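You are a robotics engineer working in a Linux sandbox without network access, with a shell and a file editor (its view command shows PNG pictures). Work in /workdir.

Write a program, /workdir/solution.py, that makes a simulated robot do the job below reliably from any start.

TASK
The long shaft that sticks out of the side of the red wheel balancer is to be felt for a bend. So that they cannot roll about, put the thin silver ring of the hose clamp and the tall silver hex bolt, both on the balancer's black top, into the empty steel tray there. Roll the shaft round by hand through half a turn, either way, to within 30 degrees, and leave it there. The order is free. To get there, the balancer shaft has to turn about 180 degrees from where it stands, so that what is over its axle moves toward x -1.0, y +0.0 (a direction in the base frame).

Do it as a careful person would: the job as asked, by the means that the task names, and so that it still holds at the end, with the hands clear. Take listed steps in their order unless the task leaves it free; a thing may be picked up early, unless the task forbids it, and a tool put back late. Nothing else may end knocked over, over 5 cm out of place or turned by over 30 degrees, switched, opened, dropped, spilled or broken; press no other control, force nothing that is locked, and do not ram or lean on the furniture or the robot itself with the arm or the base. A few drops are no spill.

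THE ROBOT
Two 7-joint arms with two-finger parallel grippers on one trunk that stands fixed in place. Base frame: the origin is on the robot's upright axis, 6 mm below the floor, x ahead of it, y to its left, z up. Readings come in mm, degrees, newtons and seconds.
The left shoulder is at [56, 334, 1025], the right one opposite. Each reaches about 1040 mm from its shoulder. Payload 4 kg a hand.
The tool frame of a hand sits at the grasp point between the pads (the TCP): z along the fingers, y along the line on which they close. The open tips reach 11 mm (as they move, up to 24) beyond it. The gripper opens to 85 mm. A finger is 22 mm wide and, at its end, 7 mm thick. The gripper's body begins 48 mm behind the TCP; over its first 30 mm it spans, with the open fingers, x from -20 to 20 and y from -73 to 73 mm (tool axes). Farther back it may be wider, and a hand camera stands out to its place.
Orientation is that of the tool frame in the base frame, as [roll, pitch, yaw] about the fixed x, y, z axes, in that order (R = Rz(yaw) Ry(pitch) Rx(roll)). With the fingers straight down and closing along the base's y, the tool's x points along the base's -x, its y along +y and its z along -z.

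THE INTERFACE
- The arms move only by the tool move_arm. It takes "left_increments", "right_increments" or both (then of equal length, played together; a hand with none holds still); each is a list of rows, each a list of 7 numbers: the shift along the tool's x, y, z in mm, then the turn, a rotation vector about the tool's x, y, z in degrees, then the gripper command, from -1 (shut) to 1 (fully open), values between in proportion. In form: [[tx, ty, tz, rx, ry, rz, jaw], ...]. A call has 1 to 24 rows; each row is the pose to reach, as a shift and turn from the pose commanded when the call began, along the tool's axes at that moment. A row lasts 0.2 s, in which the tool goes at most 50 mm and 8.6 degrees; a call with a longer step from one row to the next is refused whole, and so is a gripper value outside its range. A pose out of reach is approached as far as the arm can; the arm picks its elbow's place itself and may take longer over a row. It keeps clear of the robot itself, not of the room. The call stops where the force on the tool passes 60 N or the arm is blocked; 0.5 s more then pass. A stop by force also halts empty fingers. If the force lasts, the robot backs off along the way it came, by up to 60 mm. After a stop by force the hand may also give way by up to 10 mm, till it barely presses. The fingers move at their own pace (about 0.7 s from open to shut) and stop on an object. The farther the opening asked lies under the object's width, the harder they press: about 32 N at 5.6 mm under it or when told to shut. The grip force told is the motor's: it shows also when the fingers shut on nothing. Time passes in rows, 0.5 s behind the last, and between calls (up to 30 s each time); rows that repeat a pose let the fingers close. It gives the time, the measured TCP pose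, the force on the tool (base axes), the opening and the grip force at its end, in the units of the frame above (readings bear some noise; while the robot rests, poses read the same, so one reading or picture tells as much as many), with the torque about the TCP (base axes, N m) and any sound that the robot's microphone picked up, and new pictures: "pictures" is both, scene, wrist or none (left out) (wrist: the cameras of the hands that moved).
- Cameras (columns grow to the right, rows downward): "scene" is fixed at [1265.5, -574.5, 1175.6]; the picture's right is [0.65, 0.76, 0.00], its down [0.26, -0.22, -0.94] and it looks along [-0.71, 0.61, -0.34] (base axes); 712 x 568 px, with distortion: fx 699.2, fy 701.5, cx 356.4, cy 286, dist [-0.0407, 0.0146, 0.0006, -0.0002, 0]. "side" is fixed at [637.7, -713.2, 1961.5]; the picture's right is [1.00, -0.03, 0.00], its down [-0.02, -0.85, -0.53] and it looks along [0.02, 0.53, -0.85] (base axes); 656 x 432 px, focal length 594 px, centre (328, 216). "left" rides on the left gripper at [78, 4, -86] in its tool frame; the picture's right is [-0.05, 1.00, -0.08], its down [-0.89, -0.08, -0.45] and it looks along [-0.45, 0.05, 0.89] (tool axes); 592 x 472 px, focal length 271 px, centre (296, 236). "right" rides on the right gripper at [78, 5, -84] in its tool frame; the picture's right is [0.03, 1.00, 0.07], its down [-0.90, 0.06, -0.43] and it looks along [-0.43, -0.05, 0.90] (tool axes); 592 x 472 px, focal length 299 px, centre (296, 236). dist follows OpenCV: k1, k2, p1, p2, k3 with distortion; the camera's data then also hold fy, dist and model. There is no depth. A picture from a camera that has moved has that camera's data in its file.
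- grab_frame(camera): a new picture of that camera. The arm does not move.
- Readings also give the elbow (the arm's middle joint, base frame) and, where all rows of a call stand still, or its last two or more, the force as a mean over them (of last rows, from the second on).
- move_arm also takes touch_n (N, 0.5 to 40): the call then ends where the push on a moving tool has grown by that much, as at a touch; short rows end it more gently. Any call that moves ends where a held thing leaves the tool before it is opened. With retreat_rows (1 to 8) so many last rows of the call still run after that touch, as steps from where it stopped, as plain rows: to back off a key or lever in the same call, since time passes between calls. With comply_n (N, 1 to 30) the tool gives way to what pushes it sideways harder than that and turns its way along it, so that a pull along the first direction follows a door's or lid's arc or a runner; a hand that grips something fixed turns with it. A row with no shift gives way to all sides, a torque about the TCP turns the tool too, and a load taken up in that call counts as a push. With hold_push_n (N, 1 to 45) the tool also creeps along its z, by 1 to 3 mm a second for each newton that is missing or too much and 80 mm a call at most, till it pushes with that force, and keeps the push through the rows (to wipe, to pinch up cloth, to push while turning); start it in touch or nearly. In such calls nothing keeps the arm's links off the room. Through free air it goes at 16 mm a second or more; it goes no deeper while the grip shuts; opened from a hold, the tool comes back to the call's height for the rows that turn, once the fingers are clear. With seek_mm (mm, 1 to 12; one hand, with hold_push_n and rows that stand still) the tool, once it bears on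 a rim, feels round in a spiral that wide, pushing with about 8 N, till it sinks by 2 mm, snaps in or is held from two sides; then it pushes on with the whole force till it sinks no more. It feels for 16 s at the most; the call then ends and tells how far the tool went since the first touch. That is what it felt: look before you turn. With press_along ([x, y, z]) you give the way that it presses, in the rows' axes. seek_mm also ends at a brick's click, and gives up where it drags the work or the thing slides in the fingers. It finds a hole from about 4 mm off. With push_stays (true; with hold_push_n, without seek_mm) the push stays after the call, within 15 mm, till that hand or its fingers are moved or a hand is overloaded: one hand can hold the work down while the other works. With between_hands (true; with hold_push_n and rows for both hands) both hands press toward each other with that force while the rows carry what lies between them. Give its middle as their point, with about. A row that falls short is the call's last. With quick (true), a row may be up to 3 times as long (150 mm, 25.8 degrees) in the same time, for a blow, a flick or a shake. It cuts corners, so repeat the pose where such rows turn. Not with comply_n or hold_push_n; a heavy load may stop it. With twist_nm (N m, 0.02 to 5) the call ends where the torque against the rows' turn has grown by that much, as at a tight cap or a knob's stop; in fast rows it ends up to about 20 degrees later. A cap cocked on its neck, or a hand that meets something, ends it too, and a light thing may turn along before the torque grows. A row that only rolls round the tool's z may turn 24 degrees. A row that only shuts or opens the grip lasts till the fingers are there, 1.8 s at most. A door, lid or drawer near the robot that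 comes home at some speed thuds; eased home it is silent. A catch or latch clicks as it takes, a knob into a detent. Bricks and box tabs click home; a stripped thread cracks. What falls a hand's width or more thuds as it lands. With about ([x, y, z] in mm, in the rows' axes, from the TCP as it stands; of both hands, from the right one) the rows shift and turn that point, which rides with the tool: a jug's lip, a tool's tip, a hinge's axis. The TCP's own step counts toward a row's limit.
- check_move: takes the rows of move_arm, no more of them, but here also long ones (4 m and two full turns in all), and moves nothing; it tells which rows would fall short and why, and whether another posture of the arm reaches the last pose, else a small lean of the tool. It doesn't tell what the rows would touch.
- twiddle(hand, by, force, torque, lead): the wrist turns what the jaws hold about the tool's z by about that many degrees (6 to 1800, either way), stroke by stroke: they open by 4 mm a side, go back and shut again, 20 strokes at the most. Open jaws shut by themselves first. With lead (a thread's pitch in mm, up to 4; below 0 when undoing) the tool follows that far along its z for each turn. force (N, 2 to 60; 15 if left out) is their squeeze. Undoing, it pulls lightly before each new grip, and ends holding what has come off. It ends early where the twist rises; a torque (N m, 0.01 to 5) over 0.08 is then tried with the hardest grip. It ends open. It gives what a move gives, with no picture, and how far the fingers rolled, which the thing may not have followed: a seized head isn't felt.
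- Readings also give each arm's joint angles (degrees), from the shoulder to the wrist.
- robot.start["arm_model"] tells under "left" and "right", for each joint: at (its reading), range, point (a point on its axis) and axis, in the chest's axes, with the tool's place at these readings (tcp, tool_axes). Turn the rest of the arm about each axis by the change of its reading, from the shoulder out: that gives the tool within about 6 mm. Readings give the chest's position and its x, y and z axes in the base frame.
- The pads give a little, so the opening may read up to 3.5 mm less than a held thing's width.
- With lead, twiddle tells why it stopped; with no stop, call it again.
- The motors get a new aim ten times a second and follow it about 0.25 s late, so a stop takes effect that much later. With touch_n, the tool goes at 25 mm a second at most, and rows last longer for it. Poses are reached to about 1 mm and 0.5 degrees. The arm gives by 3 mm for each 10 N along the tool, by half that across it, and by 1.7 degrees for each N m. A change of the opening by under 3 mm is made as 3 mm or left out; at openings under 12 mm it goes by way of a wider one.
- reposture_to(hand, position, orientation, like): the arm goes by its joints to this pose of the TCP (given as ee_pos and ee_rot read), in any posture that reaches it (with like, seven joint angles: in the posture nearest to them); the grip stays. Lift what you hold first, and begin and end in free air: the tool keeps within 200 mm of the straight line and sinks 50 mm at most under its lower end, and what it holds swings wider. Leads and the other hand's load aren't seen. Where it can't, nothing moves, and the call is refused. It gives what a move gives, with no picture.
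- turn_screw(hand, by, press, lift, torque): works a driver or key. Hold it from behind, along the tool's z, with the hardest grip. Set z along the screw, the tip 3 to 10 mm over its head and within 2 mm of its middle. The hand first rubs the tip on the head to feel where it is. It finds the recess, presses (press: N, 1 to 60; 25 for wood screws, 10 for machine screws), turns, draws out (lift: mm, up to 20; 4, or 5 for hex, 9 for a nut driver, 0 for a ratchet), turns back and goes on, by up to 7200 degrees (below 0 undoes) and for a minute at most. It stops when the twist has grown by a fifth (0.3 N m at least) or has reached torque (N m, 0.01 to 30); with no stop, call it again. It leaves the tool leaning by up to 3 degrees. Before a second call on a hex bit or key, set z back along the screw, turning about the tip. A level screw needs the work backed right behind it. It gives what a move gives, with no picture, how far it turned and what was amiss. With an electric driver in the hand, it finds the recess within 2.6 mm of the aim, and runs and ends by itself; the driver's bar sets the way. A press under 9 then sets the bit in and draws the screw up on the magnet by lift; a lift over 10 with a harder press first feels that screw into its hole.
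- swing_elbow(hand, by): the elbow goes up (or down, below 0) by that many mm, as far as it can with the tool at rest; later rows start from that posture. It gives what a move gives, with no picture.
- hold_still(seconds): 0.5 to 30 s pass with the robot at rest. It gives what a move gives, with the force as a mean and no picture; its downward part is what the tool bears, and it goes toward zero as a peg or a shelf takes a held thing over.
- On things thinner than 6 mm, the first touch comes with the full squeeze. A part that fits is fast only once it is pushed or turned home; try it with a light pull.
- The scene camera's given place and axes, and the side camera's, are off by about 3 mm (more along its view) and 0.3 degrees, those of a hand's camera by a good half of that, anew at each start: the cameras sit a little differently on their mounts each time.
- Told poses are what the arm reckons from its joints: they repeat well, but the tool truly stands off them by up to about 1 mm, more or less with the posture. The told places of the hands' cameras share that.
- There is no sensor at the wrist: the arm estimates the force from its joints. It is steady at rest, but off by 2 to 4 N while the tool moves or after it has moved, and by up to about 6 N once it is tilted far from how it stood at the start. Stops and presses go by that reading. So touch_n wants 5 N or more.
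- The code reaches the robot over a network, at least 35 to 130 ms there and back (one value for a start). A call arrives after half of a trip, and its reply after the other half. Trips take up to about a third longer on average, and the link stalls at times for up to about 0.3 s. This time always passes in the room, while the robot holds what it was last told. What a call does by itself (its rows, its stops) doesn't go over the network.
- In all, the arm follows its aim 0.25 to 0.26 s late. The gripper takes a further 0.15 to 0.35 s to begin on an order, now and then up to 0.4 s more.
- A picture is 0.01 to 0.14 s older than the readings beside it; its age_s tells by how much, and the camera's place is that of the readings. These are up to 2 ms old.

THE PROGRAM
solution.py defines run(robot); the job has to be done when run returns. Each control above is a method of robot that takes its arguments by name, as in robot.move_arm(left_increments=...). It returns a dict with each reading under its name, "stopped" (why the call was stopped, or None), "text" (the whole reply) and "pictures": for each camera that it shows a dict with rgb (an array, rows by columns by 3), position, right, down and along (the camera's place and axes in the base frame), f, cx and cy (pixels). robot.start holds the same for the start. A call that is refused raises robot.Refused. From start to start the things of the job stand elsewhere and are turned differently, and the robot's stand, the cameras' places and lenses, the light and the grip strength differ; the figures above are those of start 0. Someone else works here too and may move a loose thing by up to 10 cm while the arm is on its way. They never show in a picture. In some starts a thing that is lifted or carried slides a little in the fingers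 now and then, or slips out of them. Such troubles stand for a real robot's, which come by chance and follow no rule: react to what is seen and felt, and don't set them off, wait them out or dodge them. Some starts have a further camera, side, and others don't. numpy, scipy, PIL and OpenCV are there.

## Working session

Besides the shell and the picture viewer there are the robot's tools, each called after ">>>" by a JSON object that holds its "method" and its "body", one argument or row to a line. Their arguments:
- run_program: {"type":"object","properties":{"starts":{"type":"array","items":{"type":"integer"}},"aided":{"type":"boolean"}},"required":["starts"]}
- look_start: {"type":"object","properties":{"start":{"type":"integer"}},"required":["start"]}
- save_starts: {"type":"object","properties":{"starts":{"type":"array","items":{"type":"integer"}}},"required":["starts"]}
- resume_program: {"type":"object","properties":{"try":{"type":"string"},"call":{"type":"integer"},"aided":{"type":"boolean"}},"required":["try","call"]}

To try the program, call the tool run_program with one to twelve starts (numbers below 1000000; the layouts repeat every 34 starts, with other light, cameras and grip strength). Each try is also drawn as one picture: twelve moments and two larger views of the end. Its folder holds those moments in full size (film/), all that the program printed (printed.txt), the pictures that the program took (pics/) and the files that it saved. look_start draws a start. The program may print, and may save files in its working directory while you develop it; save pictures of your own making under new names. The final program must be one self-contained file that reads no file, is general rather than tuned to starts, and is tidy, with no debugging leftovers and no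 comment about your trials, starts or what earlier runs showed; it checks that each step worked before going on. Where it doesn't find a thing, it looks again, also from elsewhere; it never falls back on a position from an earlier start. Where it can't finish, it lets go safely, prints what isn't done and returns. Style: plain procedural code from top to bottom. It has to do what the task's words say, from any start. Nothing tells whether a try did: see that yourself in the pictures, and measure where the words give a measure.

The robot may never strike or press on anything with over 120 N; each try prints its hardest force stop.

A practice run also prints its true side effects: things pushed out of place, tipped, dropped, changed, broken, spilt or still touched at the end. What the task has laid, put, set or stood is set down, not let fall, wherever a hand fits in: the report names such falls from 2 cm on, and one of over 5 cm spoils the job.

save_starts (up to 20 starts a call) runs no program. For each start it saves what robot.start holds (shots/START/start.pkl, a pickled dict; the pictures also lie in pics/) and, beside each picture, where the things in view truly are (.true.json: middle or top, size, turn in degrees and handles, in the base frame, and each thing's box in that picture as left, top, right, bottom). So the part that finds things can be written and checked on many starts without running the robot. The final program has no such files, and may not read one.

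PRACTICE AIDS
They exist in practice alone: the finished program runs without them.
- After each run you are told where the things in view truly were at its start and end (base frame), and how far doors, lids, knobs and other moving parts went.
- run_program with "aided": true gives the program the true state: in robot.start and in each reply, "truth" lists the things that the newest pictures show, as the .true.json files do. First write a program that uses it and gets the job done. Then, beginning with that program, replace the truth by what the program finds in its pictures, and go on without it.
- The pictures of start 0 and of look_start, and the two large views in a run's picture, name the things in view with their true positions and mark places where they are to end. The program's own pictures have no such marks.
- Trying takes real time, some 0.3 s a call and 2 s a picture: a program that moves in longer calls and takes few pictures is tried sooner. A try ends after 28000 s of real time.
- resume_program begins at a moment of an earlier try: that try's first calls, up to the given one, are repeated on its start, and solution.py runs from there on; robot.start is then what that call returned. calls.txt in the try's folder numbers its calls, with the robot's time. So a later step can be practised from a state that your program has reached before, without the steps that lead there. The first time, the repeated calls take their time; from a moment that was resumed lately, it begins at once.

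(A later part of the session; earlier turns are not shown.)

```bash
cd /workdir; python3 -c "
import pickle,json
for i in range(20):
    s=pickle.load(open(f'shots/{i}/start.pkl','rb'))
    t=json.load(open(f'shots/{i}/pics/000_scene.true.json'))
    print('==',i,s['left_ee_pos'],s['left_ee_rot'],s['right_ee_pos'],s['right_ee_rot'],s['chest position'])
    for c in ('scene','side'):
        p=s['pictures'].get(c)
        if p: print('   ',c,p['position'],p['along'],p['f'],p['rgb'].shape, p.get('dist'))
    print('   ',[(c,s['pictures'][c]['f'],s['pictures'][c]['rgb'].shape,s['pictures'][c].get('dist')) for c in ('left','right')])
    for x in t['things']: print('   ',*[f'{v}' for k,v in x.items()])
"
python3 -c "
from PIL import Image
for c in ('scene','side','right','left'):
  for b in range(2):
    ims=[Image.open(f'/workdir/shots/{i}/pics/000_{c}.png') for i in range(b*10,b*10+10)]
    W,H=500,400
    M=Image.new('RGB',(W*4,H*3))
    for k,im in enumerate(ims):
        im.thumbnail((W,H)); M.paste(im,(k%4*W,k//4*H))
    M.save(f'/tmp/m_{c}{b}.png')
"
```

```text
== 0 [312.7, 570.7, 1077.4] [180.0, 0.0, 180.0] [479.4, -257.9, 1020.3] [179.9, 0.2, 179.9] [-0.0, 0.0, 1025.0]
    scene [1265.5 -574.5 1175.6] [-0.7114  0.6139 -0.3422] 699.2 (568, 712, 3) [-0.0407  0.0146  0.0006 -0.0002  0.    ]
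    side [ 637.7 -713.2 1961.5] [ 0.0154  0.5316 -0.8469] 593.5 (432, 656, 3) None
    [('left', 270.6, (472, 592, 3), None), ('right', 299.0, (472, 592, 3), None)]
    hose clamp [871.0, 145.0, 774.0] [49.0, 41.0, 12.0] 178.0 0 [767.0, 780.0] [568, 373, 611, 399]
    parts tray [647.0, 134.0, 785.0] [236.0, 155.0, 36.0] 100.0 0 [767.0, 803.0] [356, 280, 534, 378]
    M12 x 50 hex bolt [901.0, 4.0, 796.0] [22.0, 19.0, 58.0] 136.0 0 [767.0, 825.0] [533, 390, 553, 446]
    balancer shaft [662.0, -283.0, 681.0] turns [-0.03, -1.0, 0.0] [662.0, -273.0, 680.0] -0.0 [0.0, 360.0] [4, 426, 262, 577]
== 1 [482.3, 332.4, 1012.5] [-180.0, 0.0, 180.0] [510.2, -188.4, 1014.9] [180.0, 0.1, -180.0] [-0.0, 0.1, 1024.7]
    scene [1299.  -536.4 1248. ] [-0.7141  0.5631 -0.4158] 650.7 (568, 712, 3) [-0.0545  0.0135 -0.0014 -0.0005  0.    ]
    side [ 617.7 -407.  2074.3] [ 0.0394  0.3275 -0.944 ] 554.7 (432, 656, 3) None
    [('left', 267.9, (472, 592, 3), None), ('right', 281.9, (472, 592, 3), None)]
    hose clamp [667.0, 342.0, 763.0] [51.0, 43.0, 13.0] 134.0 0 [757.0, 770.0] [527, 285, 544, 302]
    parts tray [693.0, 145.0, 774.0] [256.0, 172.0, 34.0] 179.0 0 [757.0, 791.0] [382, 277, 574, 386]
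    M12 x 50 hex bolt [943.0, 133.0, 786.0] [22.0, 19.0, 58.0] 58.0 0 [757.0, 815.0] [598, 369, 617, 412]
    balancer shaft [634.0, -308.0, 670.0] turns [-0.06, -1.0, 0.0] [634.0, -298.0, 670.0] -0.0 [0.0, 360.0] [1, 406, 249, 568]
    wheel weight [580.0, 353.0, 763.0] [43.0, 16.0, 13.0] -10.0 0 [757.0, 769.0] [496, 271, 516, 283]
    wheel weight [582.0, 298.0, 763.0] [55.0, 17.0, 13.0] 0.0 0 [757.0, 770.0] [473, 278, 501, 293]
    wheel weight [592.0, 399.0, 763.0] [38.0, 16.0, 13.0] -2.0 0 [757.0, 770.0] [518, 267, 536, 279]
    wheel weight [596.0, 443.0, 763.0] [35.0, 17.0, 13.0] -5.0 0 [757.0, 770.0] [534, 263, 552, 274]
    pin punch [777.0, -23.0, 762.0] [127.0, 13.0, 11.0] 30.0 0 [757.0, 768.0] [386, 378, 478, 404]
== 2 [533.7, -103.8, 1016.5] [-180.0, 0.0, 179.9] [377.0, -557.4, 1092.5] [180.0, 0.0, -180.0] [-0.1, -0.1, 1024.8]
    scene [-398.9 -554.8 1176.6] [ 0.9318 -0.0498 -0.3594] 691.5 (568, 712, 3) [-0.0103 -0.0043 -0.0002  0.0006  0.    ]
    side [  -46.6 -1535.9  1523.2] [ 0.3608  0.7489 -0.5558] 593.5 (432, 656, 3) None
    [('left', 266.7, (472, 592, 3), None), ('right', 249.2, (472, 592, 3), None)]
    hose clamp [605.0, -413.0, 770.0] [46.0, 39.0, 12.0] -177.0 0 [764.0, 776.0] [229, 294, 255, 307]
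    parts tray [453.0, -535.0, 782.0] [254.0, 160.0, 36.0] 38.0 0 [764.0, 800.0] [221, 285, 426, 401]
    M12 x 50 hex bolt [784.0, -616.0, 793.0] [22.0, 19.0, 58.0] 172.0 0 [764.0, 822.0] [362, 235, 373, 268]
    balancer shaft [208.0, -834.0, 677.0] turns [-0.63, -0.78, 0.0] [214.0, -826.0, 677.0] -0.0 [0.0, 360.0] [528, 428, 738, 588]
    wheel weight [623.0, -238.0, 770.0] [33.0, 16.0, 12.0] -38.0 0 [764.0, 776.0] [119, 294, 142, 308]
    wheel weight [588.0, -292.0, 770.0] [41.0, 17.0, 12.0] -37.0 0 [764.0, 776.0] [147, 302, 174, 317]
    wheel weight [554.0, -319.0, 770.0] [46.0, 17.0, 12.0] -51.0 0 [764.0, 776.0] [158, 310, 191, 326]
    wheel weight [496.0, -343.0, 771.0] [58.0, 18.0, 14.0] -31.0 0 [764.0, 778.0] [164, 324, 201, 345]
    pin punch [503.0, -698.0, 770.0] [122.0, 12.0, 11.0] 13.0 0 [764.0, 775.0] [419, 310, 455, 349]
== 3 [483.0, 249.2, 1077.2] [-180.0, 0.0, -180.0] [428.2, -169.6, 1088.8] [180.0, 0.1, -180.0] [-0.0, 0.0, 1024.9]
    scene [ 957.2 -828.4 1241.6] [-0.3486  0.8154 -0.4621] 608.6 (568, 712, 3) [-0.0158  0.0093  0.0003  0.0003  0.    ]
    side [ 712.3 -490.7 2073.8] [-0.0184  0.3593 -0.933 ] 567.9 (432, 656, 3) None
    [('left', 291.0, (472, 592, 3), None), ('right', 297.3, (472, 592, 3), None)]
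    hose clamp [640.0, 286.0, 772.0] [50.0, 41.0, 12.0] -78.0 0 [765.0, 778.0] [439, 220, 459, 234]
    parts tray [669.0, 51.0, 784.0] [241.0, 153.0, 37.0] -166.0 0 [765.0, 802.0] [346, 240, 498, 308]
    M12 x 50 hex bolt [938.0, 20.0, 794.0] [22.0, 19.0, 58.0] -108.0 0 [765.0, 823.0] [577, 288, 594, 325]
    balancer shaft [703.0, -390.0, 678.0] turns [0.11, -0.99, 0.0] [702.0, -380.0, 678.0] -0.0 [0.0, 360.0] [260, 442, 401, 591]
    wheel weight [573.0, 223.0, 772.0] [41.0, 15.0, 13.0] 1.0 0 [765.0, 778.0] [395, 229, 417, 239]
    wheel weight [577.0, 262.0, 772.0] [41.0, 17.0, 13.0] 10.0 0 [765.0, 778.0] [405, 222, 426, 231]
    wheel weight [576.0, 306.0, 772.0] [33.0, 16.0, 14.0] 5.0 0 [765.0, 779.0] [414, 215, 430, 225]
    wheel weight [576.0, 165.0, 772.0] [54.0, 16.0, 13.0] 11.0 0 [765.0, 778.0]
== 4 [471.7, 269.8, 1000.4] [179.9, 0.1, -180.0] [526.4, -135.1, 1004.6] [180.0, 0.0, -179.9] [-0.1, 0.0, 1024.7]
    scene [1320.  -459.6 1051.6] [-0.7973  0.559  -0.2276] 634.7 (568, 712, 3) [-0.0293  0.0102  0.0005 -0.0001  0.    ]
    side [ 863.9 -500.1 1511. ] [-0.2601  0.5952 -0.7603] 457.9 (432, 656, 3) None
    [('left', 264.2, (472, 592, 3), None), ('right', 261.2, (472, 592, 3), None)]
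    hose clamp [823.0, 225.0, 758.0] [45.0, 38.0, 11.0] -57.0 0 [753.0, 764.0] [550, 355, 580, 374]
    parts tray [630.0, 175.0, 771.0] [251.0, 165.0, 36.0] 110.0 0 [753.0, 788.0] [348, 294, 519, 373]
    M12 x 50 hex bolt [898.0, 203.0, 782.0] [22.0, 19.0, 58.0] 171.0 0 [753.0, 810.0] [595, 343, 614, 393]
    balancer shaft [668.0, -252.0, 666.0] turns [0.06, -1.0, 0.0] [667.0, -242.0, 666.0] -0.0 [0.0, 360.0] [-3, 406, 240, 569]
    wheel weight [526.0, 339.0, 759.0] [57.0, 17.0, 13.0] 4.0 0 [753.0, 765.0]
    wheel weight [557.0, 391.0, 759.0] [45.0, 17.0, 13.0] -2.0 0 [753.0, 766.0] [490, 299, 506, 305]
    wheel weight [550.0, 442.0, 759.0] [38.0, 16.0, 12.0] 6.0 0 [753.0, 765.0] [506, 296, 526, 305]
    wheel weight [544.0, 483.0, 760.0] [32.0, 16.0, 14.0] 2.0 0 [753.0, 766.0] [519, 291, 537, 301]
    pin punch [833.0, 70.0, 758.0] [119.0, 12.0, 10.0] 13.0 0 [753.0, 763.0] [443, 377, 536, 409]
== 5 [416.3, 195.1, 1077.7] [180.0, 0.0, 180.0] [491.4, -231.4, 1037.2] [-180.0, 0.0, -180.0] [0.1, 0.1, 1024.8]
    scene [ 1068.6 -1141.5  1251.1] [-0.3348  0.8852 -0.323 ] 755.9 (568, 712, 3) [-0.0172 -0.0154  0.0005 -0.001   0.    ]
    side [ 534.  -492.2 2011.8] [ 0.087   0.3773 -0.922 ] 593.5 (432, 656, 3) None
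    [('left', 249.4, (472, 592, 3), None), ('right', 291.8, (472, 592, 3), None)]
    hose clamp [862.0, 114.0, 763.0] [49.0, 41.0, 12.0] -9.0 0 [757.0, 769.0] [480, 307, 510, 322]
    parts tray [646.0, 66.0, 774.0] [257.0, 167.0, 34.0] 90.0 0 [757.0, 791.0] [299, 269, 432, 337]
    M12 x 50 hex bolt [961.0, 115.0, 786.0] [22.0, 19.0, 58.0] -21.0 0 [757.0, 815.0] [545, 293, 557, 327]
    balancer shaft [664.0, -298.0, 670.0] turns [-0.04, -1.0, 0.0] [664.0, -288.0, 670.0] -0.0 [0.0, 360.0] [193, 394, 360, 570]
    wheel weight [616.0, 271.0, 764.0] [50.0, 15.0, 13.0] 0.0 0 [757.0, 770.0] [380, 269, 399, 274]
    wheel weight [636.0, 324.0, 763.0] [43.0, 16.0, 12.0] -13.0 0 [757.0, 769.0] [395, 263, 416, 272]
    wheel weight [646.0, 370.0, 763.0] [40.0, 17.0, 12.0] -1.0 0 [757.0, 769.0] [406, 257, 426, 266]
== 6 [453.9, 299.9, 1049.5] [-179.8, 0.0, -179.9] [448.0, -104.3, 1076.1] [-180.0, 0.0, 179.9] [0.0, -0.0, 1024.9]
    scene [  977.5 -1053.6  1305.4] [-0.3131  0.8654 -0.3913] 771.0 (568, 712, 3) [-0.0029 -0.0218 -0.     -0.0014  0.    ]
    side [1098.1 -413.  1463.4] [-0.5469  0.4836 -0.6834] 482.7 (432, 656, 3) None
    [('left', 288.8, (472, 592, 3), None), ('right', 279.1, (472, 592, 3), None)]
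    hose clamp [716.0, 327.0, 760.0] [45.0, 37.0, 11.0] -138.0 0 [754.0, 765.0] [477, 249, 499, 259]
    parts tray [672.0, 138.0, 771.0] [250.0, 151.0, 33.0] 76.0 0 [754.0, 788.0] [366, 247, 509, 329]
    M12 x 50 hex bolt [869.0, 179.0, 783.0] [22.0, 19.0, 58.0] 29.0 0 [754.0, 812.0] [553, 268, 564, 302]
    balancer shaft [672.0, -276.0, 667.0] turns [-0.06, -1.0, 0.0] [672.0, -266.0, 667.0] -0.0 [0.0, 360.0] [266, 407, 424, 574]
    wheel weight [603.0, 312.0, 761.0] [53.0, 16.0, 14.0] 3.0 0 [754.0, 768.0] [415, 247, 434, 255]
    wheel weight [620.0, 359.0, 761.0] [46.0, 17.0, 14.0] -16.0 0 [754.0, 768.0] [432, 239, 455, 249]
    wheel weight [641.0, 408.0, 761.0] [36.0, 15.0, 14.0] 2.0 0 [754.0, 768.0] [451, 234, 469, 243]
    wheel weight [649.0, 456.0, 761.0] [34.0, 16.0, 14.0] -1.0 0 [754.0, 768.0] [461, 226, 477, 235]
== 7 [474.6, 416.9, 1064.2] [-179.9, 0.0, 179.9] [374.7, 43.1, 1089.0] [179.9, 0.1, 180.0] [0.1, -0.0, 1024.7]
    scene [ 863.9 -614.8 1107.4] [-0.3488  0.8811 -0.3192] 633.1 (568, 712, 3) [-0.0066  0.0007 -0.0008 -0.0005  0.    ]
    side [1082.8 -182.5 1561.7] [-0.5249  0.3993 -0.7517] 516.0 (432, 656, 3) None
    [('left', 301.3, (472, 592, 3), None), ('right', 245.5, (472, 592, 3), None)]
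    hose clamp [690.0, 655.0, 763.0] [48.0, 40.0, 12.0] -179.0 0 [757.0, 769.0] [515, 245, 535, 256]
    parts tray [649.0, 329.0, 776.0] [259.0, 160.0, 37.0] 98.0 0 [757.0, 795.0] [407, 255, 523, 335]
    M12 x 50 hex bolt [841.0, 390.0, 786.0] [22.0, 19.0, 58.0] -142.0 0 [757.0, 815.0] [591, 268, 605, 306]
    balancer shaft [679.0, -92.0, 670.0] turns [0.04, -1.0, 0.0] [679.0, -82.0, 670.0] -0.0 [0.0, 360.0] [326, 425, 486, 583]
    wheel weight [572.0, 488.0, 764.0] [58.0, 18.0, 14.0] 7.0 0 [757.0, 771.0]
    wheel weight [577.0, 538.0, 764.0] [45.0, 17.0, 14.0] -8.0 0 [757.0, 771.0]
    wheel weight [561.0, 588.0, 764.0] [40.0, 17.0, 13.0] 4.0 0 [757.0, 771.0] [446, 247, 467, 256]
    wheel weight [568.0, 633.0, 764.0] [33.0, 16.0, 14.0] 3.0 0 [757.0, 771.0] [457, 242, 474, 251]
== 8 [458.3, 291.6, 1099.3] [180.0, 0.0, -179.9] [501.3, -209.3, 1041.7] [-180.0, 0.0, 180.0] [-0.1, -0.1, 1024.8]
    scene [ 406.  -785.5 1116.2] [ 0.2572  0.9036 -0.3427] 622.7 (568, 712, 3) [-0.0526  0.0101  0.0002 -0.0008  0.    ]
    side [ 546.7 -410.8 2048. ] [ 0.0772  0.3502 -0.9335] 500.6 (432, 656, 3) None
    [('left', 290.1, (472, 592, 3), None), ('right', 263.3, (472, 592, 3), None)]
    hose clamp [737.0, 390.0, 765.0] [48.0, 40.0, 12.0] -62.0 0 [759.0, 771.0] [340, 247, 364, 258]
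    parts tray [660.0, 69.0, 776.0] [223.0, 151.0, 34.0] 74.0 0 [759.0, 793.0] [306, 272, 417, 345]
    M12 x 50 hex bolt [902.0, 97.0, 788.0] [22.0, 19.0, 58.0] -48.0 0 [759.0, 817.0] [487, 261, 500, 298]
    balancer shaft [703.0, -329.0, 672.0] turns [0.01, -1.0, 0.0] [703.0, -319.0, 672.0] -0.0 [0.0, 360.0] [422, 441, 595, 607]
    wheel weight [627.0, 232.0, 766.0] [54.0, 17.0, 14.0] 1.0 0 [759.0, 773.0] [300, 277, 314, 288]
    wheel weight [646.0, 277.0, 765.0] [43.0, 16.0, 12.0] -13.0 0 [759.0, 771.0] [309, 269, 332, 278]
    wheel weight [658.0, 335.0, 766.0] [37.0, 16.0, 14.0] 10.0 0 [759.0, 773.0] [310, 258, 330, 269]
    wheel weight [643.0, 387.0, 766.0] [33.0, 16.0, 14.0] 0.0 0 [759.0, 773.0] [298, 252, 316, 262]
== 9 [311.8, 570.6, 1106.7] [-180.0, 0.0, 180.0] [518.1, -163.1, 1024.9] [180.0, 0.0, 180.0] [0.0, -0.2, 1024.8]
    scene [1015.6 -901.2 1070.3] [-0.4383  0.8622 -0.2541] 702.5 (568, 712, 3) [-0.0081 -0.0091 -0.0001  0.0018  0.    ]
    side [ 911.7 -659.5 1618.7] [-0.3034  0.6361 -0.7095] 375.9 (432, 656, 3) None
    [('left', 253.4, (472, 592, 3), None), ('right', 263.3, (472, 592, 3), None)]
    hose clamp [772.0, 238.0, 769.0] [52.0, 43.0, 13.0] -105.0 0 [763.0, 776.0] [516, 272, 530, 287]
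    parts tray [699.0, 65.0, 781.0] [239.0, 166.0, 36.0] 93.0 0 [763.0, 799.0] [365, 259, 516, 335]
    M12 x 50 hex bolt [920.0, 88.0, 792.0] [22.0, 19.0, 58.0] 18.0 0 [763.0, 821.0] [596, 281, 613, 324]
    balancer shaft [663.0, -393.0, 676.0] turns [-0.12, -0.99, 0.0] [665.0, -383.0, 676.0] -0.0 [0.0, 360.0] [117, 412, 343, 580]
    pin punch [852.0, -53.0, 768.0] [124.0, 12.0, 10.0] 63.0 0 [763.0, 773.0] [496, 331, 565, 357]
== 10 [432.1, 156.9, 1095.6] [180.0, 0.0, -180.0] [480.2, -254.4, 1049.9] [-180.0, 0.0, -180.0] [0.0, -0.0, 1024.8]
    scene [ 220.4 -756.5 1075.4] [ 0.5349  0.801  -0.2689] 666.9 (568, 712, 3) [0.0033 0.0034 0.0004 0.0001 0.    ]
    side [ 557.1 -493.8 2026.6] [ 0.092   0.3624 -0.9275] 540.6 (432, 656, 3) None
    [('left', 272.9, (472, 592, 3), None), ('right', 270.4, (472, 592, 3), None)]
    hose clamp [722.0, 286.0, 767.0] [48.0, 40.0, 12.0] 56.0 0 [761.0, 773.0] [256, 260, 279, 272]
    parts tray [729.0, 45.0, 778.0] [227.0, 165.0, 33.0] -10.0 0 [761.0, 794.0] [257, 262, 436, 329]
    M12 x 50 hex bolt [909.0, 36.0, 790.0] [22.0, 19.0, 58.0] -128.0 0 [761.0, 819.0] [434, 251, 446, 287]
    balancer shaft [742.0, -390.0, 674.0] turns [0.04, -1.0, 0.0] [742.0, -380.0, 674.0] -0.0 [0.0, 360.0] [510, 403, 730, 572]
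    wheel weight [614.0, 198.0, 768.0] [51.0, 16.0, 13.0] 4.0 0 [761.0, 775.0] [216, 281, 247, 293]
    wheel weight [620.0, 257.0, 768.0] [47.0, 17.0, 14.0] -12.0 0 [761.0, 775.0] [206, 272, 235, 283]
    wheel weight [637.0, 297.0, 768.0] [40.0, 17.0, 14.0] 7.0 0 [761.0, 775.0] [208, 265, 232, 277]
    wheel weight [628.0, 345.0, 768.0] [33.0, 16.0, 14.0] 2.0 0 [761.0, 775.0] [195, 260, 215, 271]
== 11 [415.4, 643.3, 1032.1] [180.0, 0.0, 180.0] [500.5, -289.8, 1018.7] [179.9, 0.0, -179.9] [0.0, 0.2, 1024.8]
    scene [1240.7 -680.8 1119.6] [-0.6913  0.6612 -0.2914] 699.0 (568, 712, 3) [ 0.0211 -0.0112  0.0023 -0.      0.    ]
    side [ 714.1 -569.  1649.5] [-0.0876  0.5194 -0.85  ] 509.4 (432, 656, 3) None
    [('left', 278.0, (472, 592, 3), None), ('right', 297.3, (472, 592, 3), None)]
    hose clamp [839.0, 125.0, 762.0] [51.0, 43.0, 13.0] -139.0 0 [755.0, 768.0] [568, 332, 611, 354]
    parts tray [643.0, 70.0, 773.0] [227.0, 158.0, 35.0] 98.0 0 [755.0, 790.0] [358, 271, 532, 356]
    M12 x 50 hex bolt [897.0, 49.0, 784.0] [22.0, 19.0, 58.0] 43.0 0 [755.0, 813.0] [592, 332, 612, 382]
    balancer shaft [624.0, -352.0, 668.0] turns [-0.09, -1.0, 0.0] [625.0, -342.0, 668.0] -0.0 [0.0, 360.0] [-11, 398, 252, 571]
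    wheel weight [602.0, 400.0, 761.0] [32.0, 16.0, 12.0] -1.0 0 [755.0, 768.0] [536, 261, 556, 272]
    wheel weight [609.0, 357.0, 762.0] [41.0, 18.0, 13.0] -1.0 0 [755.0, 768.0] [524, 266, 548, 277]
== 12 [494.9, 224.4, 1016.0] [-180.0, 0.0, -179.9] [491.4, -232.9, 1017.1] [-179.9, 0.2, 179.9] [-0.1, -0.1, 1024.9]
    scene [1163.  -701.4 1230. ] [-0.5746  0.707  -0.4123] 607.8 (568, 712, 3) [-0.0153  0.0013 -0.0001  0.0001  0.    ]
    side [ 475.4 -422.4 2040.9] [ 0.1034  0.2955 -0.9497] 578.4 (432, 656, 3) None
    [('left', 246.9, (472, 592, 3), None), ('right', 295.5, (472, 592, 3), None)]
    hose clamp [784.0, 85.0, 769.0] [50.0, 42.0, 13.0] -30.0 0 [763.0, 776.0] [459, 302, 490, 323]
    parts tray [647.0, 72.0, 781.0] [240.0, 173.0, 35.0] 98.0 0 [763.0, 798.0] [318, 245, 472, 337]
    M12 x 50 hex bolt [961.0, 70.0, 792.0] [22.0, 19.0, 58.0] -137.0 0 [763.0, 821.0] [574, 320, 592, 361]
    balancer shaft [620.0, -362.0, 676.0] turns [-0.09, -1.0, 0.0] [621.0, -352.0, 676.0] -0.0 [0.0, 360.0] [-9, 396, 244, 570]
    wheel weight [592.0, 249.0, 769.0] [55.0, 17.0, 13.0] -4.0 0 [763.0, 776.0] [415, 247, 439, 255]
    wheel weight [587.0, 298.0, 769.0] [47.0, 18.0, 12.0] -12.0 0 [763.0, 775.0] [426, 240, 448, 252]
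    wheel weight [616.0, 341.0, 770.0] [37.0, 16.0, 14.0] 0.0 0 [763.0, 777.0] [452, 236, 470, 247]
    wheel weight [602.0, 384.0, 770.0] [36.0, 18.0, 13.0] 0.0 0 [763.0, 776.0] [456, 230, 475, 240]
    pin punch [715.0, -93.0, 768.0] [117.0, 12.0, 10.0] -3.0 0 [763.0, 773.0] [340, 329, 405, 361]
== 13 [168.4, 663.2, 1124.3] [-180.0, 0.0, -180.0] [373.3, 45.7, 1024.7] [-180.0, 0.0, 180.0] [-0.1, 0.1, 1024.7]
    scene [1458.2  273.8 1369.8] [-0.8978  0.0992 -0.4291] 771.0 (568, 712, 3) [ 0.0075 -0.0059  0.0009  0.0009  0.    ]
    side [ 620.9  125.2 2044.5] [-0.2046  0.2714 -0.9405] 535.2 (432, 656, 3) None
    [('left', 243.4, (472, 592, 3), None), ('right', 282.2, (472, 592, 3), None)]
    hose clamp [215.0, 753.0, 774.0] [50.0, 42.0, 12.0] -90.0 0 [767.0, 780.0] [519, 257, 537, 273]
    parts tray [316.0, 580.0, 785.0] [245.0, 162.0, 36.0] 138.0 0 [767.0, 803.0] [374, 245, 527, 339]
    M12 x 50 hex bolt [412.0, 736.0, 796.0] [22.0, 19.0, 58.0] -119.0 0 [767.0, 825.0] [555, 286, 570, 323]
    balancer shaft [644.0, 295.0, 680.0] turns [0.73, -0.69, 0.0] [636.0, 302.0, 680.0] -0.0 [0.0, 360.0] [160, 412, 360, 573]
    wheel weight [143.0, 629.0, 774.0] [50.0, 15.0, 13.0] 44.0 0 [767.0, 780.0]
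    wheel weight [115.0, 674.0, 774.0] [44.0, 16.0, 14.0] 37.0 0 [767.0, 781.0] [465, 240, 486, 252]
    wheel weight [84.0, 719.0, 774.0] [40.0, 17.0, 14.0] 54.0 0 [767.0, 781.0] [484, 233, 505, 244]
    wheel weight [61.0, 761.0, 774.0] [36.0, 17.0, 12.0] 50.0 0 [767.0, 780.0] [501, 228, 521, 238]
    balancer calibrate button [436.0, 993.0, 1024.0] [[432.0, 989.0, 1026.0]] slides [0.65, 0.69, -0.31] -0.0 [0.0, 4.0]
    balancer spin button [494.0, 938.0, 1024.0] [[491.0, 934.0, 1026.0]] slides [0.65, 0.69, -0.31] -0.0 [0.0, 4.0]
== 14 [368.0, 687.7, 1014.5] [180.0, 0.0, 180.0] [426.4, -172.6, 1077.6] [-180.0, 0.0, 180.0] [0.1, -0.1, 1024.9]
    scene [ 1136.8 -1040.3  1322.9] [-0.4404  0.8117 -0.3838] 755.9 (568, 712, 3) [ 0.0194 -0.0059  0.0004  0.0007  0.    ]
    side [1033.2 -492.5 1577.4] [-0.4781  0.5245 -0.7045] 434.2 (432, 656, 3) None
    [('left', 276.7, (472, 592, 3), None), ('right', 282.2, (472, 592, 3), None)]
    hose clamp [730.0, 378.0, 775.0] [45.0, 37.0, 11.0] -61.0 0 [769.0, 781.0] [506, 265, 523, 277]
    parts tray [716.0, 102.0, 786.0] [253.0, 166.0, 33.0] 105.0 0 [769.0, 802.0] [400, 276, 512, 359]
    M12 x 50 hex bolt [864.0, 114.0, 798.0] [22.0, 19.0, 58.0] -86.0 0 [769.0, 827.0] [539, 305, 553, 340]
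    balancer shaft [664.0, -300.0, 682.0] turns [-0.07, -1.0, 0.0] [665.0, -290.0, 682.0] -0.0 [0.0, 360.0] [187, 414, 377, 585]
== 15 [461.6, 287.3, 1061.4] [-180.0, 0.1, 180.0] [451.8, -86.8, 1043.7] [180.0, 0.0, 180.0] [-0.2, -0.1, 1024.8]
    scene [1523.1 -666.9 1172.3] [-0.7721  0.5831 -0.2526] 755.9 (568, 712, 3) [ 0.017  -0.0048  0.0018  0.0015  0.    ]
    side [ 626.5 -376.6 1997.8] [ 0.0116  0.3925 -0.9197] 593.5 (432, 656, 3) None
    [('left', 285.1, (472, 592, 3), None), ('right', 272.0, (472, 592, 3), None)]
    hose clamp [635.0, 380.0, 766.0] [50.0, 42.0, 13.0] 126.0 0 [760.0, 772.0] [518, 301, 525, 313]
    parts tray [619.0, 206.0, 778.0] [250.0, 166.0, 37.0] 98.0 0 [760.0, 797.0] [356, 284, 519, 353]
    M12 x 50 hex bolt [900.0, 121.0, 789.0] [22.0, 19.0, 58.0] 113.0 0 [760.0, 818.0] [527, 347, 543, 390]
    balancer shaft [672.0, -184.0, 673.0] turns [0.07, -1.0, 0.0] [671.0, -174.0, 673.0] -0.0 [0.0, 360.0] [100, 380, 313, 516]
    wheel weight [527.0, 378.0, 767.0] [57.0, 17.0, 14.0] 5.0 0 [760.0, 773.0]
    wheel weight [536.0, 426.0, 767.0] [46.0, 17.0, 14.0] -8.0 0 [760.0, 774.0] [481, 286, 501, 295]
    wheel weight [519.0, 468.0, 767.0] [41.0, 17.0, 14.0] 6.0 0 [760.0, 774.0] [489, 281, 509, 291]
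    wheel weight [544.0, 523.0, 766.0] [34.0, 16.0, 13.0] 0.0 0 [760.0, 773.0] [518, 280, 534, 289]
== 16 [380.6, 676.9, 1017.7] [-179.9, 0.0, 180.0] [504.1, -204.1, 1038.3] [-180.0, 0.0, 179.9] [-0.0, 0.1, 1025.0]
    scene [ 1291.9 -1398.1  1471.5] [-0.3785  0.8437 -0.3807] 763.4 (568, 712, 3) [-0.0161 -0.0006 -0.0002 -0.0014  0.    ]
    side [ 899.6 -642.8 1488.5] [-0.2379  0.6975 -0.6759] 385.5 (432, 656, 3) None
    [('left', 303.7, (472, 592, 3), None), ('right', 276.1, (472, 592, 3), None)]
    hose clamp [710.0, 285.0, 768.0] [47.0, 39.0, 12.0] -83.0 0 [762.0, 774.0] [407, 271, 423, 278]
    parts tray [686.0, 134.0, 778.0] [246.0, 156.0, 33.0] -171.0 0 [762.0, 794.0] [324, 270, 440, 317]
    M12 x 50 hex bolt [964.0, 100.0, 791.0] [22.0, 19.0, 58.0] -163.0 0 [762.0, 820.0] [491, 300, 501, 327]
    balancer shaft [743.0, -321.0, 675.0] turns [0.1, -0.99, 0.0] [742.0, -311.0, 675.0] -0.0 [0.0, 360.0] [260, 388, 368, 519]
== 17 [408.0, 211.9, 1095.3] [180.0, 0.0, 179.9] [439.9, -133.1, 1043.1] [180.0, 0.0, 179.9] [-0.0, -0.1, 1024.9]
    scene [1218.2 -620.2 1106.2] [-0.6646  0.6938 -0.2774] 633.8 (568, 712, 3) [ 0.0018  0.0064 -0.0011  0.0008  0.    ]
    side [ 645. -352. 2049.] [ 0.0212  0.2785 -0.9602] 593.5 (432, 656, 3) None
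    [('left', 284.2, (472, 592, 3), None), ('right', 289.0, (472, 592, 3), None)]
    hose clamp [832.0, 208.0, 773.0] [50.0, 42.0, 13.0] -159.0 0 [766.0, 779.0] [553, 338, 591, 357]
    parts tray [667.0, 153.0, 784.0] [227.0, 152.0, 36.0] 106.0 0 [766.0, 802.0] [384, 289, 524, 365]
    M12 x 50 hex bolt [937.0, 109.0, 795.0] [22.0, 19.0, 58.0] 21.0 0 [766.0, 824.0] [604, 348, 624, 396]
    balancer shaft [654.0, -278.0, 679.0] turns [-0.05, -1.0, 0.0] [654.0, -268.0, 679.0] -0.0 [0.0, 360.0] [1, 413, 286, 587]
    wheel weight [586.0, 316.0, 773.0] [52.0, 16.0, 14.0] 5.0 0 [766.0, 780.0]
    wheel weight [616.0, 366.0, 773.0] [47.0, 17.0, 13.0] -9.0 0 [766.0, 779.0] [491, 291, 514, 299]
    wheel weight [611.0, 418.0, 772.0] [38.0, 16.0, 12.0] 2.0 0 [766.0, 779.0] [505, 286, 526, 295]
== 18 [498.7, 215.3, 1032.7] [-180.0, 0.1, -179.9] [498.0, -218.2, 1006.0] [179.9, 0.1, -180.0] [0.0, -0.1, 1024.7]
    scene [ 851.2 -870.7 1191.5] [-0.2754  0.8663 -0.4166] 588.3 (568, 712, 3) [ 0.0212 -0.0098 -0.0002  0.0002  0.    ]
    side [ 565.1 -949.5 1751.9] [ 0.0676  0.7021 -0.7088] 556.3 (432, 656, 3) None
    [('left', 299.7, (472, 592, 3), None), ('right', 283.1, (472, 592, 3), None)]
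    hose clamp [695.0, 347.0, 761.0] [48.0, 40.0, 12.0] 137.0 0 [755.0, 767.0] [449, 220, 470, 232]
    parts tray [661.0, 71.0, 773.0] [235.0, 168.0, 37.0] 100.0 0 [755.0, 792.0] [363, 233, 468, 309]
    M12 x 50 hex bolt [936.0, 109.0, 784.0] [22.0, 19.0, 58.0] 69.0 0 [755.0, 813.0] [573, 255, 588, 291]
    balancer shaft [648.0, -387.0, 668.0] turns [-0.08, -1.0, 0.0] [649.0, -377.0, 668.0] -0.0 [0.0, 360.0] [256, 423, 396, 570]
    wheel weight [612.0, 238.0, 762.0] [55.0, 17.0, 13.0] 2.0 0 [755.0, 768.0]
    wheel weight [631.0, 292.0, 762.0] [44.0, 17.0, 13.0] -17.0 0 [755.0, 768.0] [414, 227, 435, 236]
    wheel weight [621.0, 336.0, 762.0] [40.0, 17.0, 14.0] 2.0 0 [755.0, 769.0] [415, 219, 435, 228]
    wheel weight [625.0, 385.0, 761.0] [36.0, 18.0, 13.0] 0.0 0 [755.0, 768.0] [422, 213, 439, 222]
    pin punch [777.0, -96.0, 760.0] [116.0, 12.0, 10.0] 46.0 0 [755.0, 765.0] [435, 319, 500, 340]
== 19 [403.4, 220.1, 1122.2] [-180.0, 0.0, -180.0] [420.2, -186.1, 1086.8] [180.0, 0.0, -180.0] [0.0, 0.0, 1024.9]
    scene [ 680.  -844.4 1250.6] [-0.1352  0.8653 -0.4826] 557.8 (568, 712, 3) [-0.0086 -0.0178 -0.0008  0.0002  0.    ]
    side [ 555.7 -480.1 2068.1] [ 0.046   0.3649 -0.9299] 511.1 (432, 656, 3) None
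    [('left', 303.2, (472, 592, 3), None), ('right', 276.2, (472, 592, 3), None)]
    hose clamp [681.0, 350.0, 778.0] [50.0, 42.0, 13.0] 113.0 0 [771.0, 784.0] [430, 200, 450, 212]
    parts tray [655.0, 62.0, 789.0] [226.0, 161.0, 34.0] 73.0 0 [771.0, 806.0] [354, 220, 481, 305]
    M12 x 50 hex bolt [851.0, 113.0, 800.0] [22.0, 19.0, 58.0] -88.0 0 [771.0, 829.0] [522, 232, 535, 263]
    balancer shaft [639.0, -386.0, 684.0] turns [-0.06, -1.0, 0.0] [640.0, -376.0, 684.0] -0.0 [0.0, 360.0] [315, 432, 456, 572]
    wheel weight [594.0, 233.0, 778.0] [56.0, 17.0, 14.0] -3.0 0 [771.0, 785.0] [383, 218, 401, 228]
    wheel weight [587.0, 284.0, 778.0] [42.0, 16.0, 14.0] -9.0 0 [771.0, 785.0] [386, 209, 405, 219]
    wheel weight [598.0, 330.0, 778.0] [38.0, 16.0, 14.0] -2.0 0 [771.0, 785.0] [393, 202, 411, 211]
    wheel weight [598.0, 378.0, 778.0] [36.0, 17.0, 13.0] -5.0 0 [771.0, 784.0] [396, 195, 412, 203]
```

View /tmp/m_scene0.png

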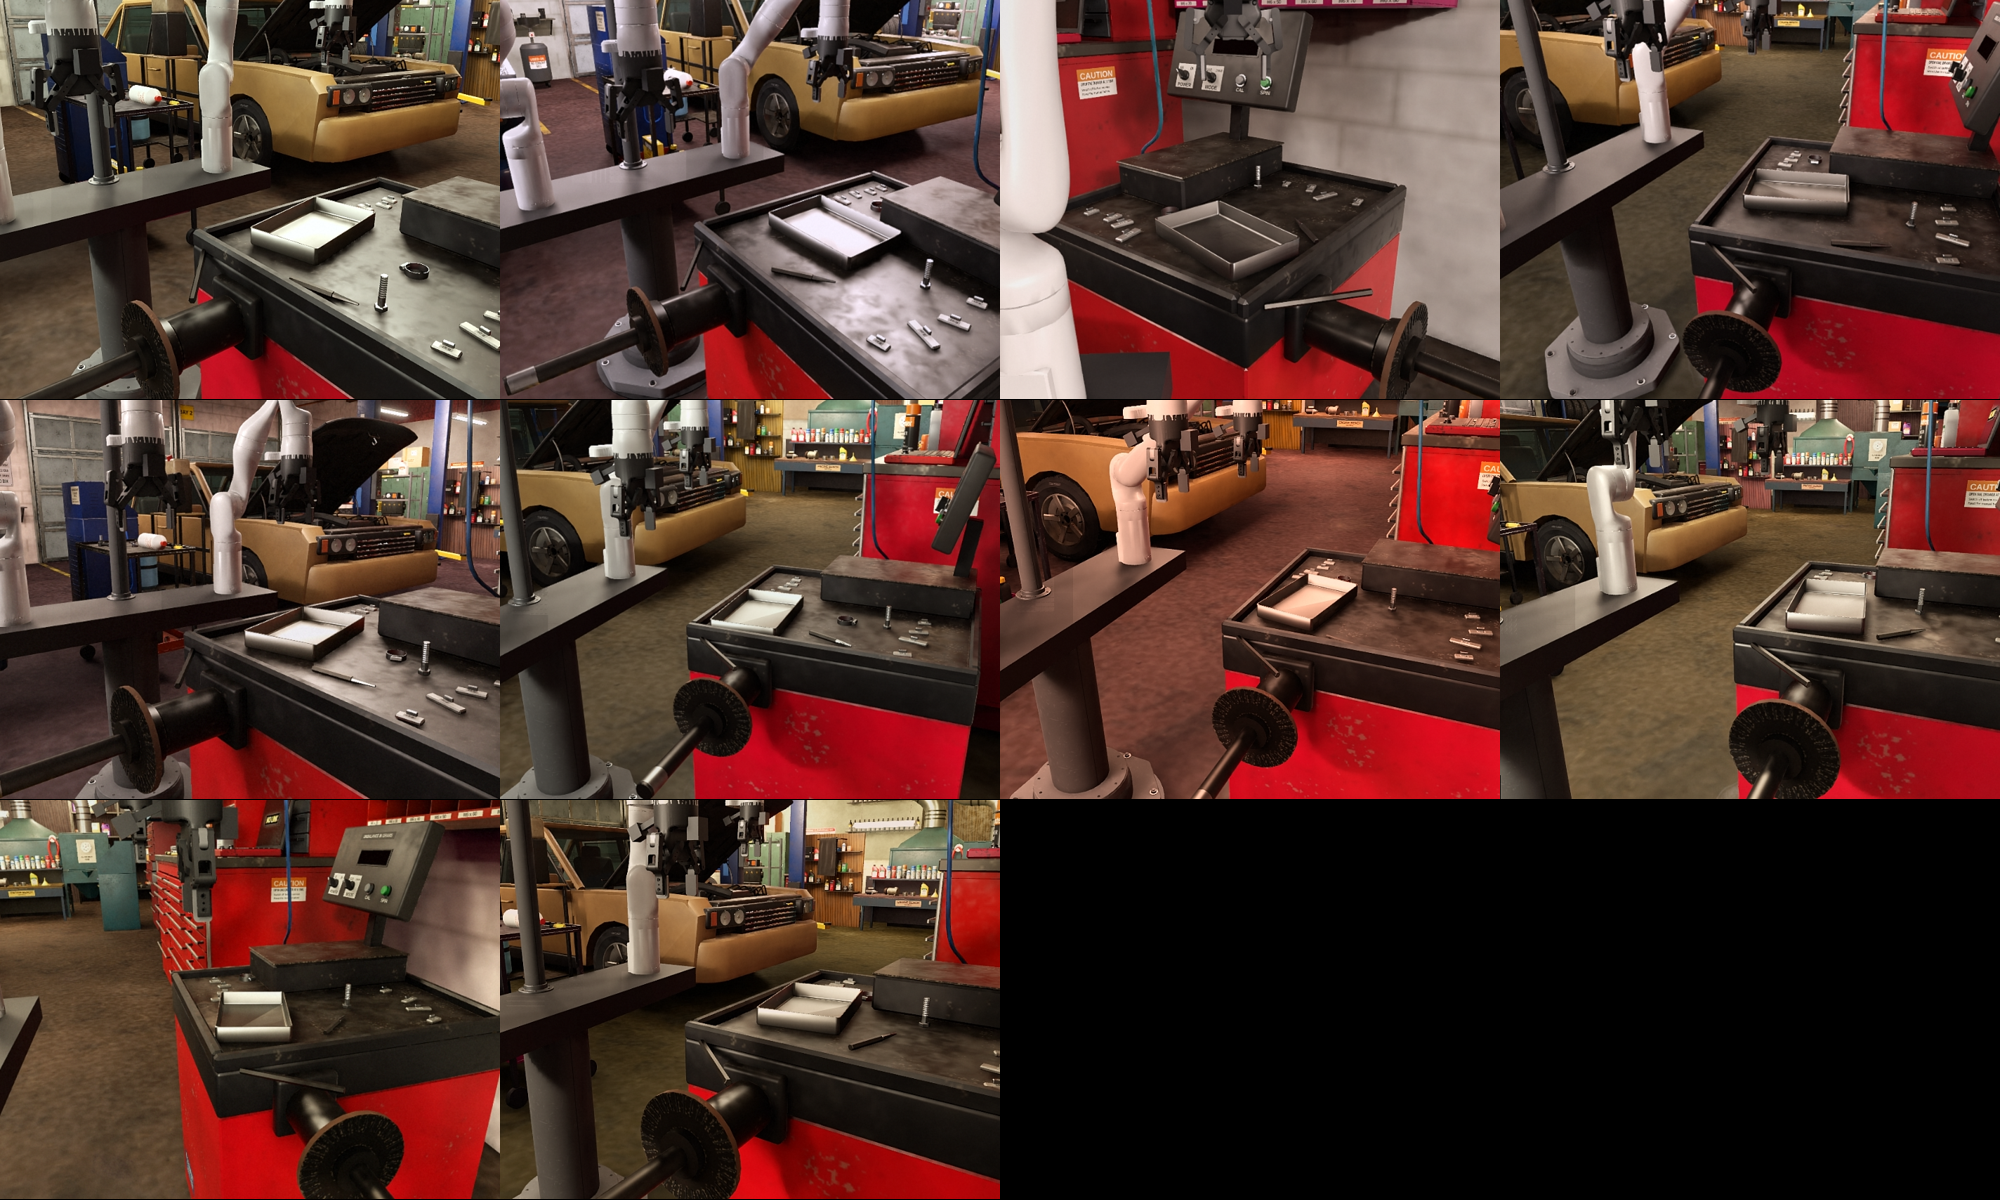

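View /tmp/m_side0.png

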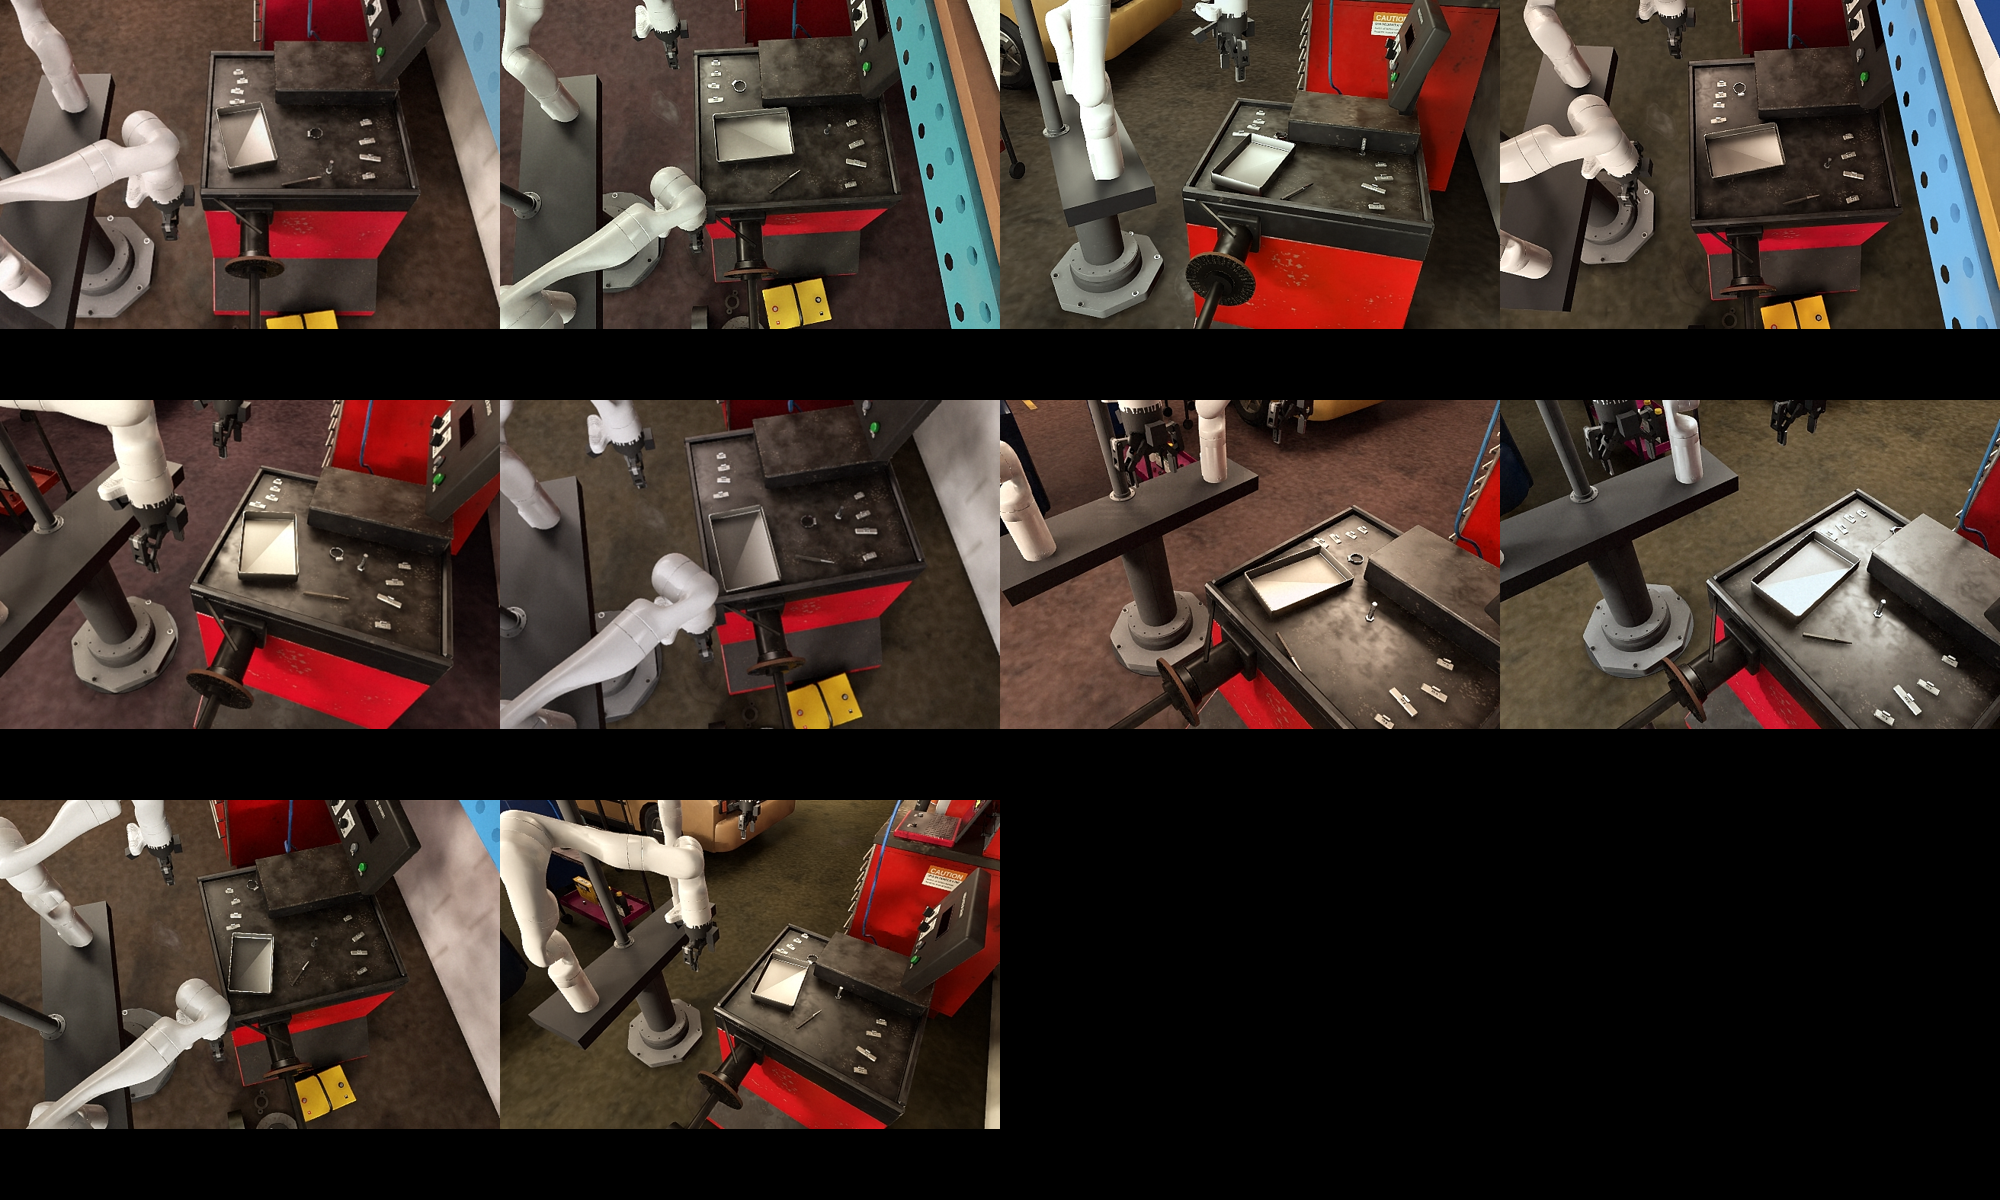

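>>> {"method": "save_starts", "body": {
  "starts": [20,21,22,23,24,25,26,27,28,29,30,31,32,33,34,35,36,37,38,47]
}}

```text
shots/20: start.pkl, pics/000_scene.true.json, pics/000_right.true.json, pics/000_left.true.json, pics/000_side.true.json
shots/21: start.pkl, pics/000_scene.true.json, pics/000_right.true.json, pics/000_left.true.json, pics/000_side.true.json
shots/22: start.pkl, pics/000_scene.true.json, pics/000_right.true.json, pics/000_left.true.json, pics/000_side.true.json
shots/23: start.pkl, pics/000_scene.true.json, pics/000_right.true.json, pics/000_left.true.json, pics/000_side.true.json
shots/24: start.pkl, pics/000_scene.true.json, pics/000_right.true.json, pics/000_left.true.json, pics/000_side.true.json
shots/25: start.pkl, pics/000_scene.true.json, pics/000_right.true.json, pics/000_left.true.json, pics/000_side.true.json
shots/26: start.pkl, pics/000_scene.true.json, pics/000_right.true.json, pics/000_left.true.json, pics/000_side.true.json
shots/27: start.pkl, pics/000_scene.true.json, pics/000_right.true.json, pics/000_left.true.json, pics/000_side.true.json
shots/28: start.pkl, pics/000_scene.true.json, pics/000_right.true.json, pics/000_left.true.json, pics/000_side.true.json
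shots/29: start.pkl, pics/000_scene.true.json, pics/000_right.true.json, pics/000_left.true.json, pics/000_side.true.json
shots/30: start.pkl, pics/000_scene.true.json, pics/000_right.true.json, pics/000_left.true.json, pics/000_side.true.json
shots/31: start.pkl, pics/000_scene.true.json, pics/000_right.true.json, pics/000_left.true.json, pics/000_side.true.json
shots/32: start.pkl, pics/000_scene.true.json, pics/000_right.true.json, pics/000_left.true.json, pics/000_side.true.json
shots/33: start.pkl, pics/000_scene.true.json, pics/000_right.true.json, pics/000_left.true.json, pics/000_side.true.json
shots/34: start.pkl, pics/000_scene.true.json, pics/000_right.true.json, pics/000_left.true.json, pics/000_side.true.json
shots/35: start.pkl, pics/000_scene.true.json, pics/000_right.true.json, pics/000_left.true.json, pics/000_side.true.json
shots/36: start.pkl, pics/000_scene.true.json, pics/000_right.true.json, pics/000_left.true.json, pics/000_side.true.json
shots/37: start.pkl, pics/000_scene.true.json, pics/000_right.true.json, pics/000_left.true.json, pics/000_side.true.json
shots/38: start.pkl, pics/000_scene.true.json, pics/000_right.true.json, pics/000_left.true.json, pics/000_side.true.json
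shots/47: start.pkl, pics/000_scene.true.json, pics/000_right.true.json, pics/000_left.true.json, pics/000_side.true.json
```

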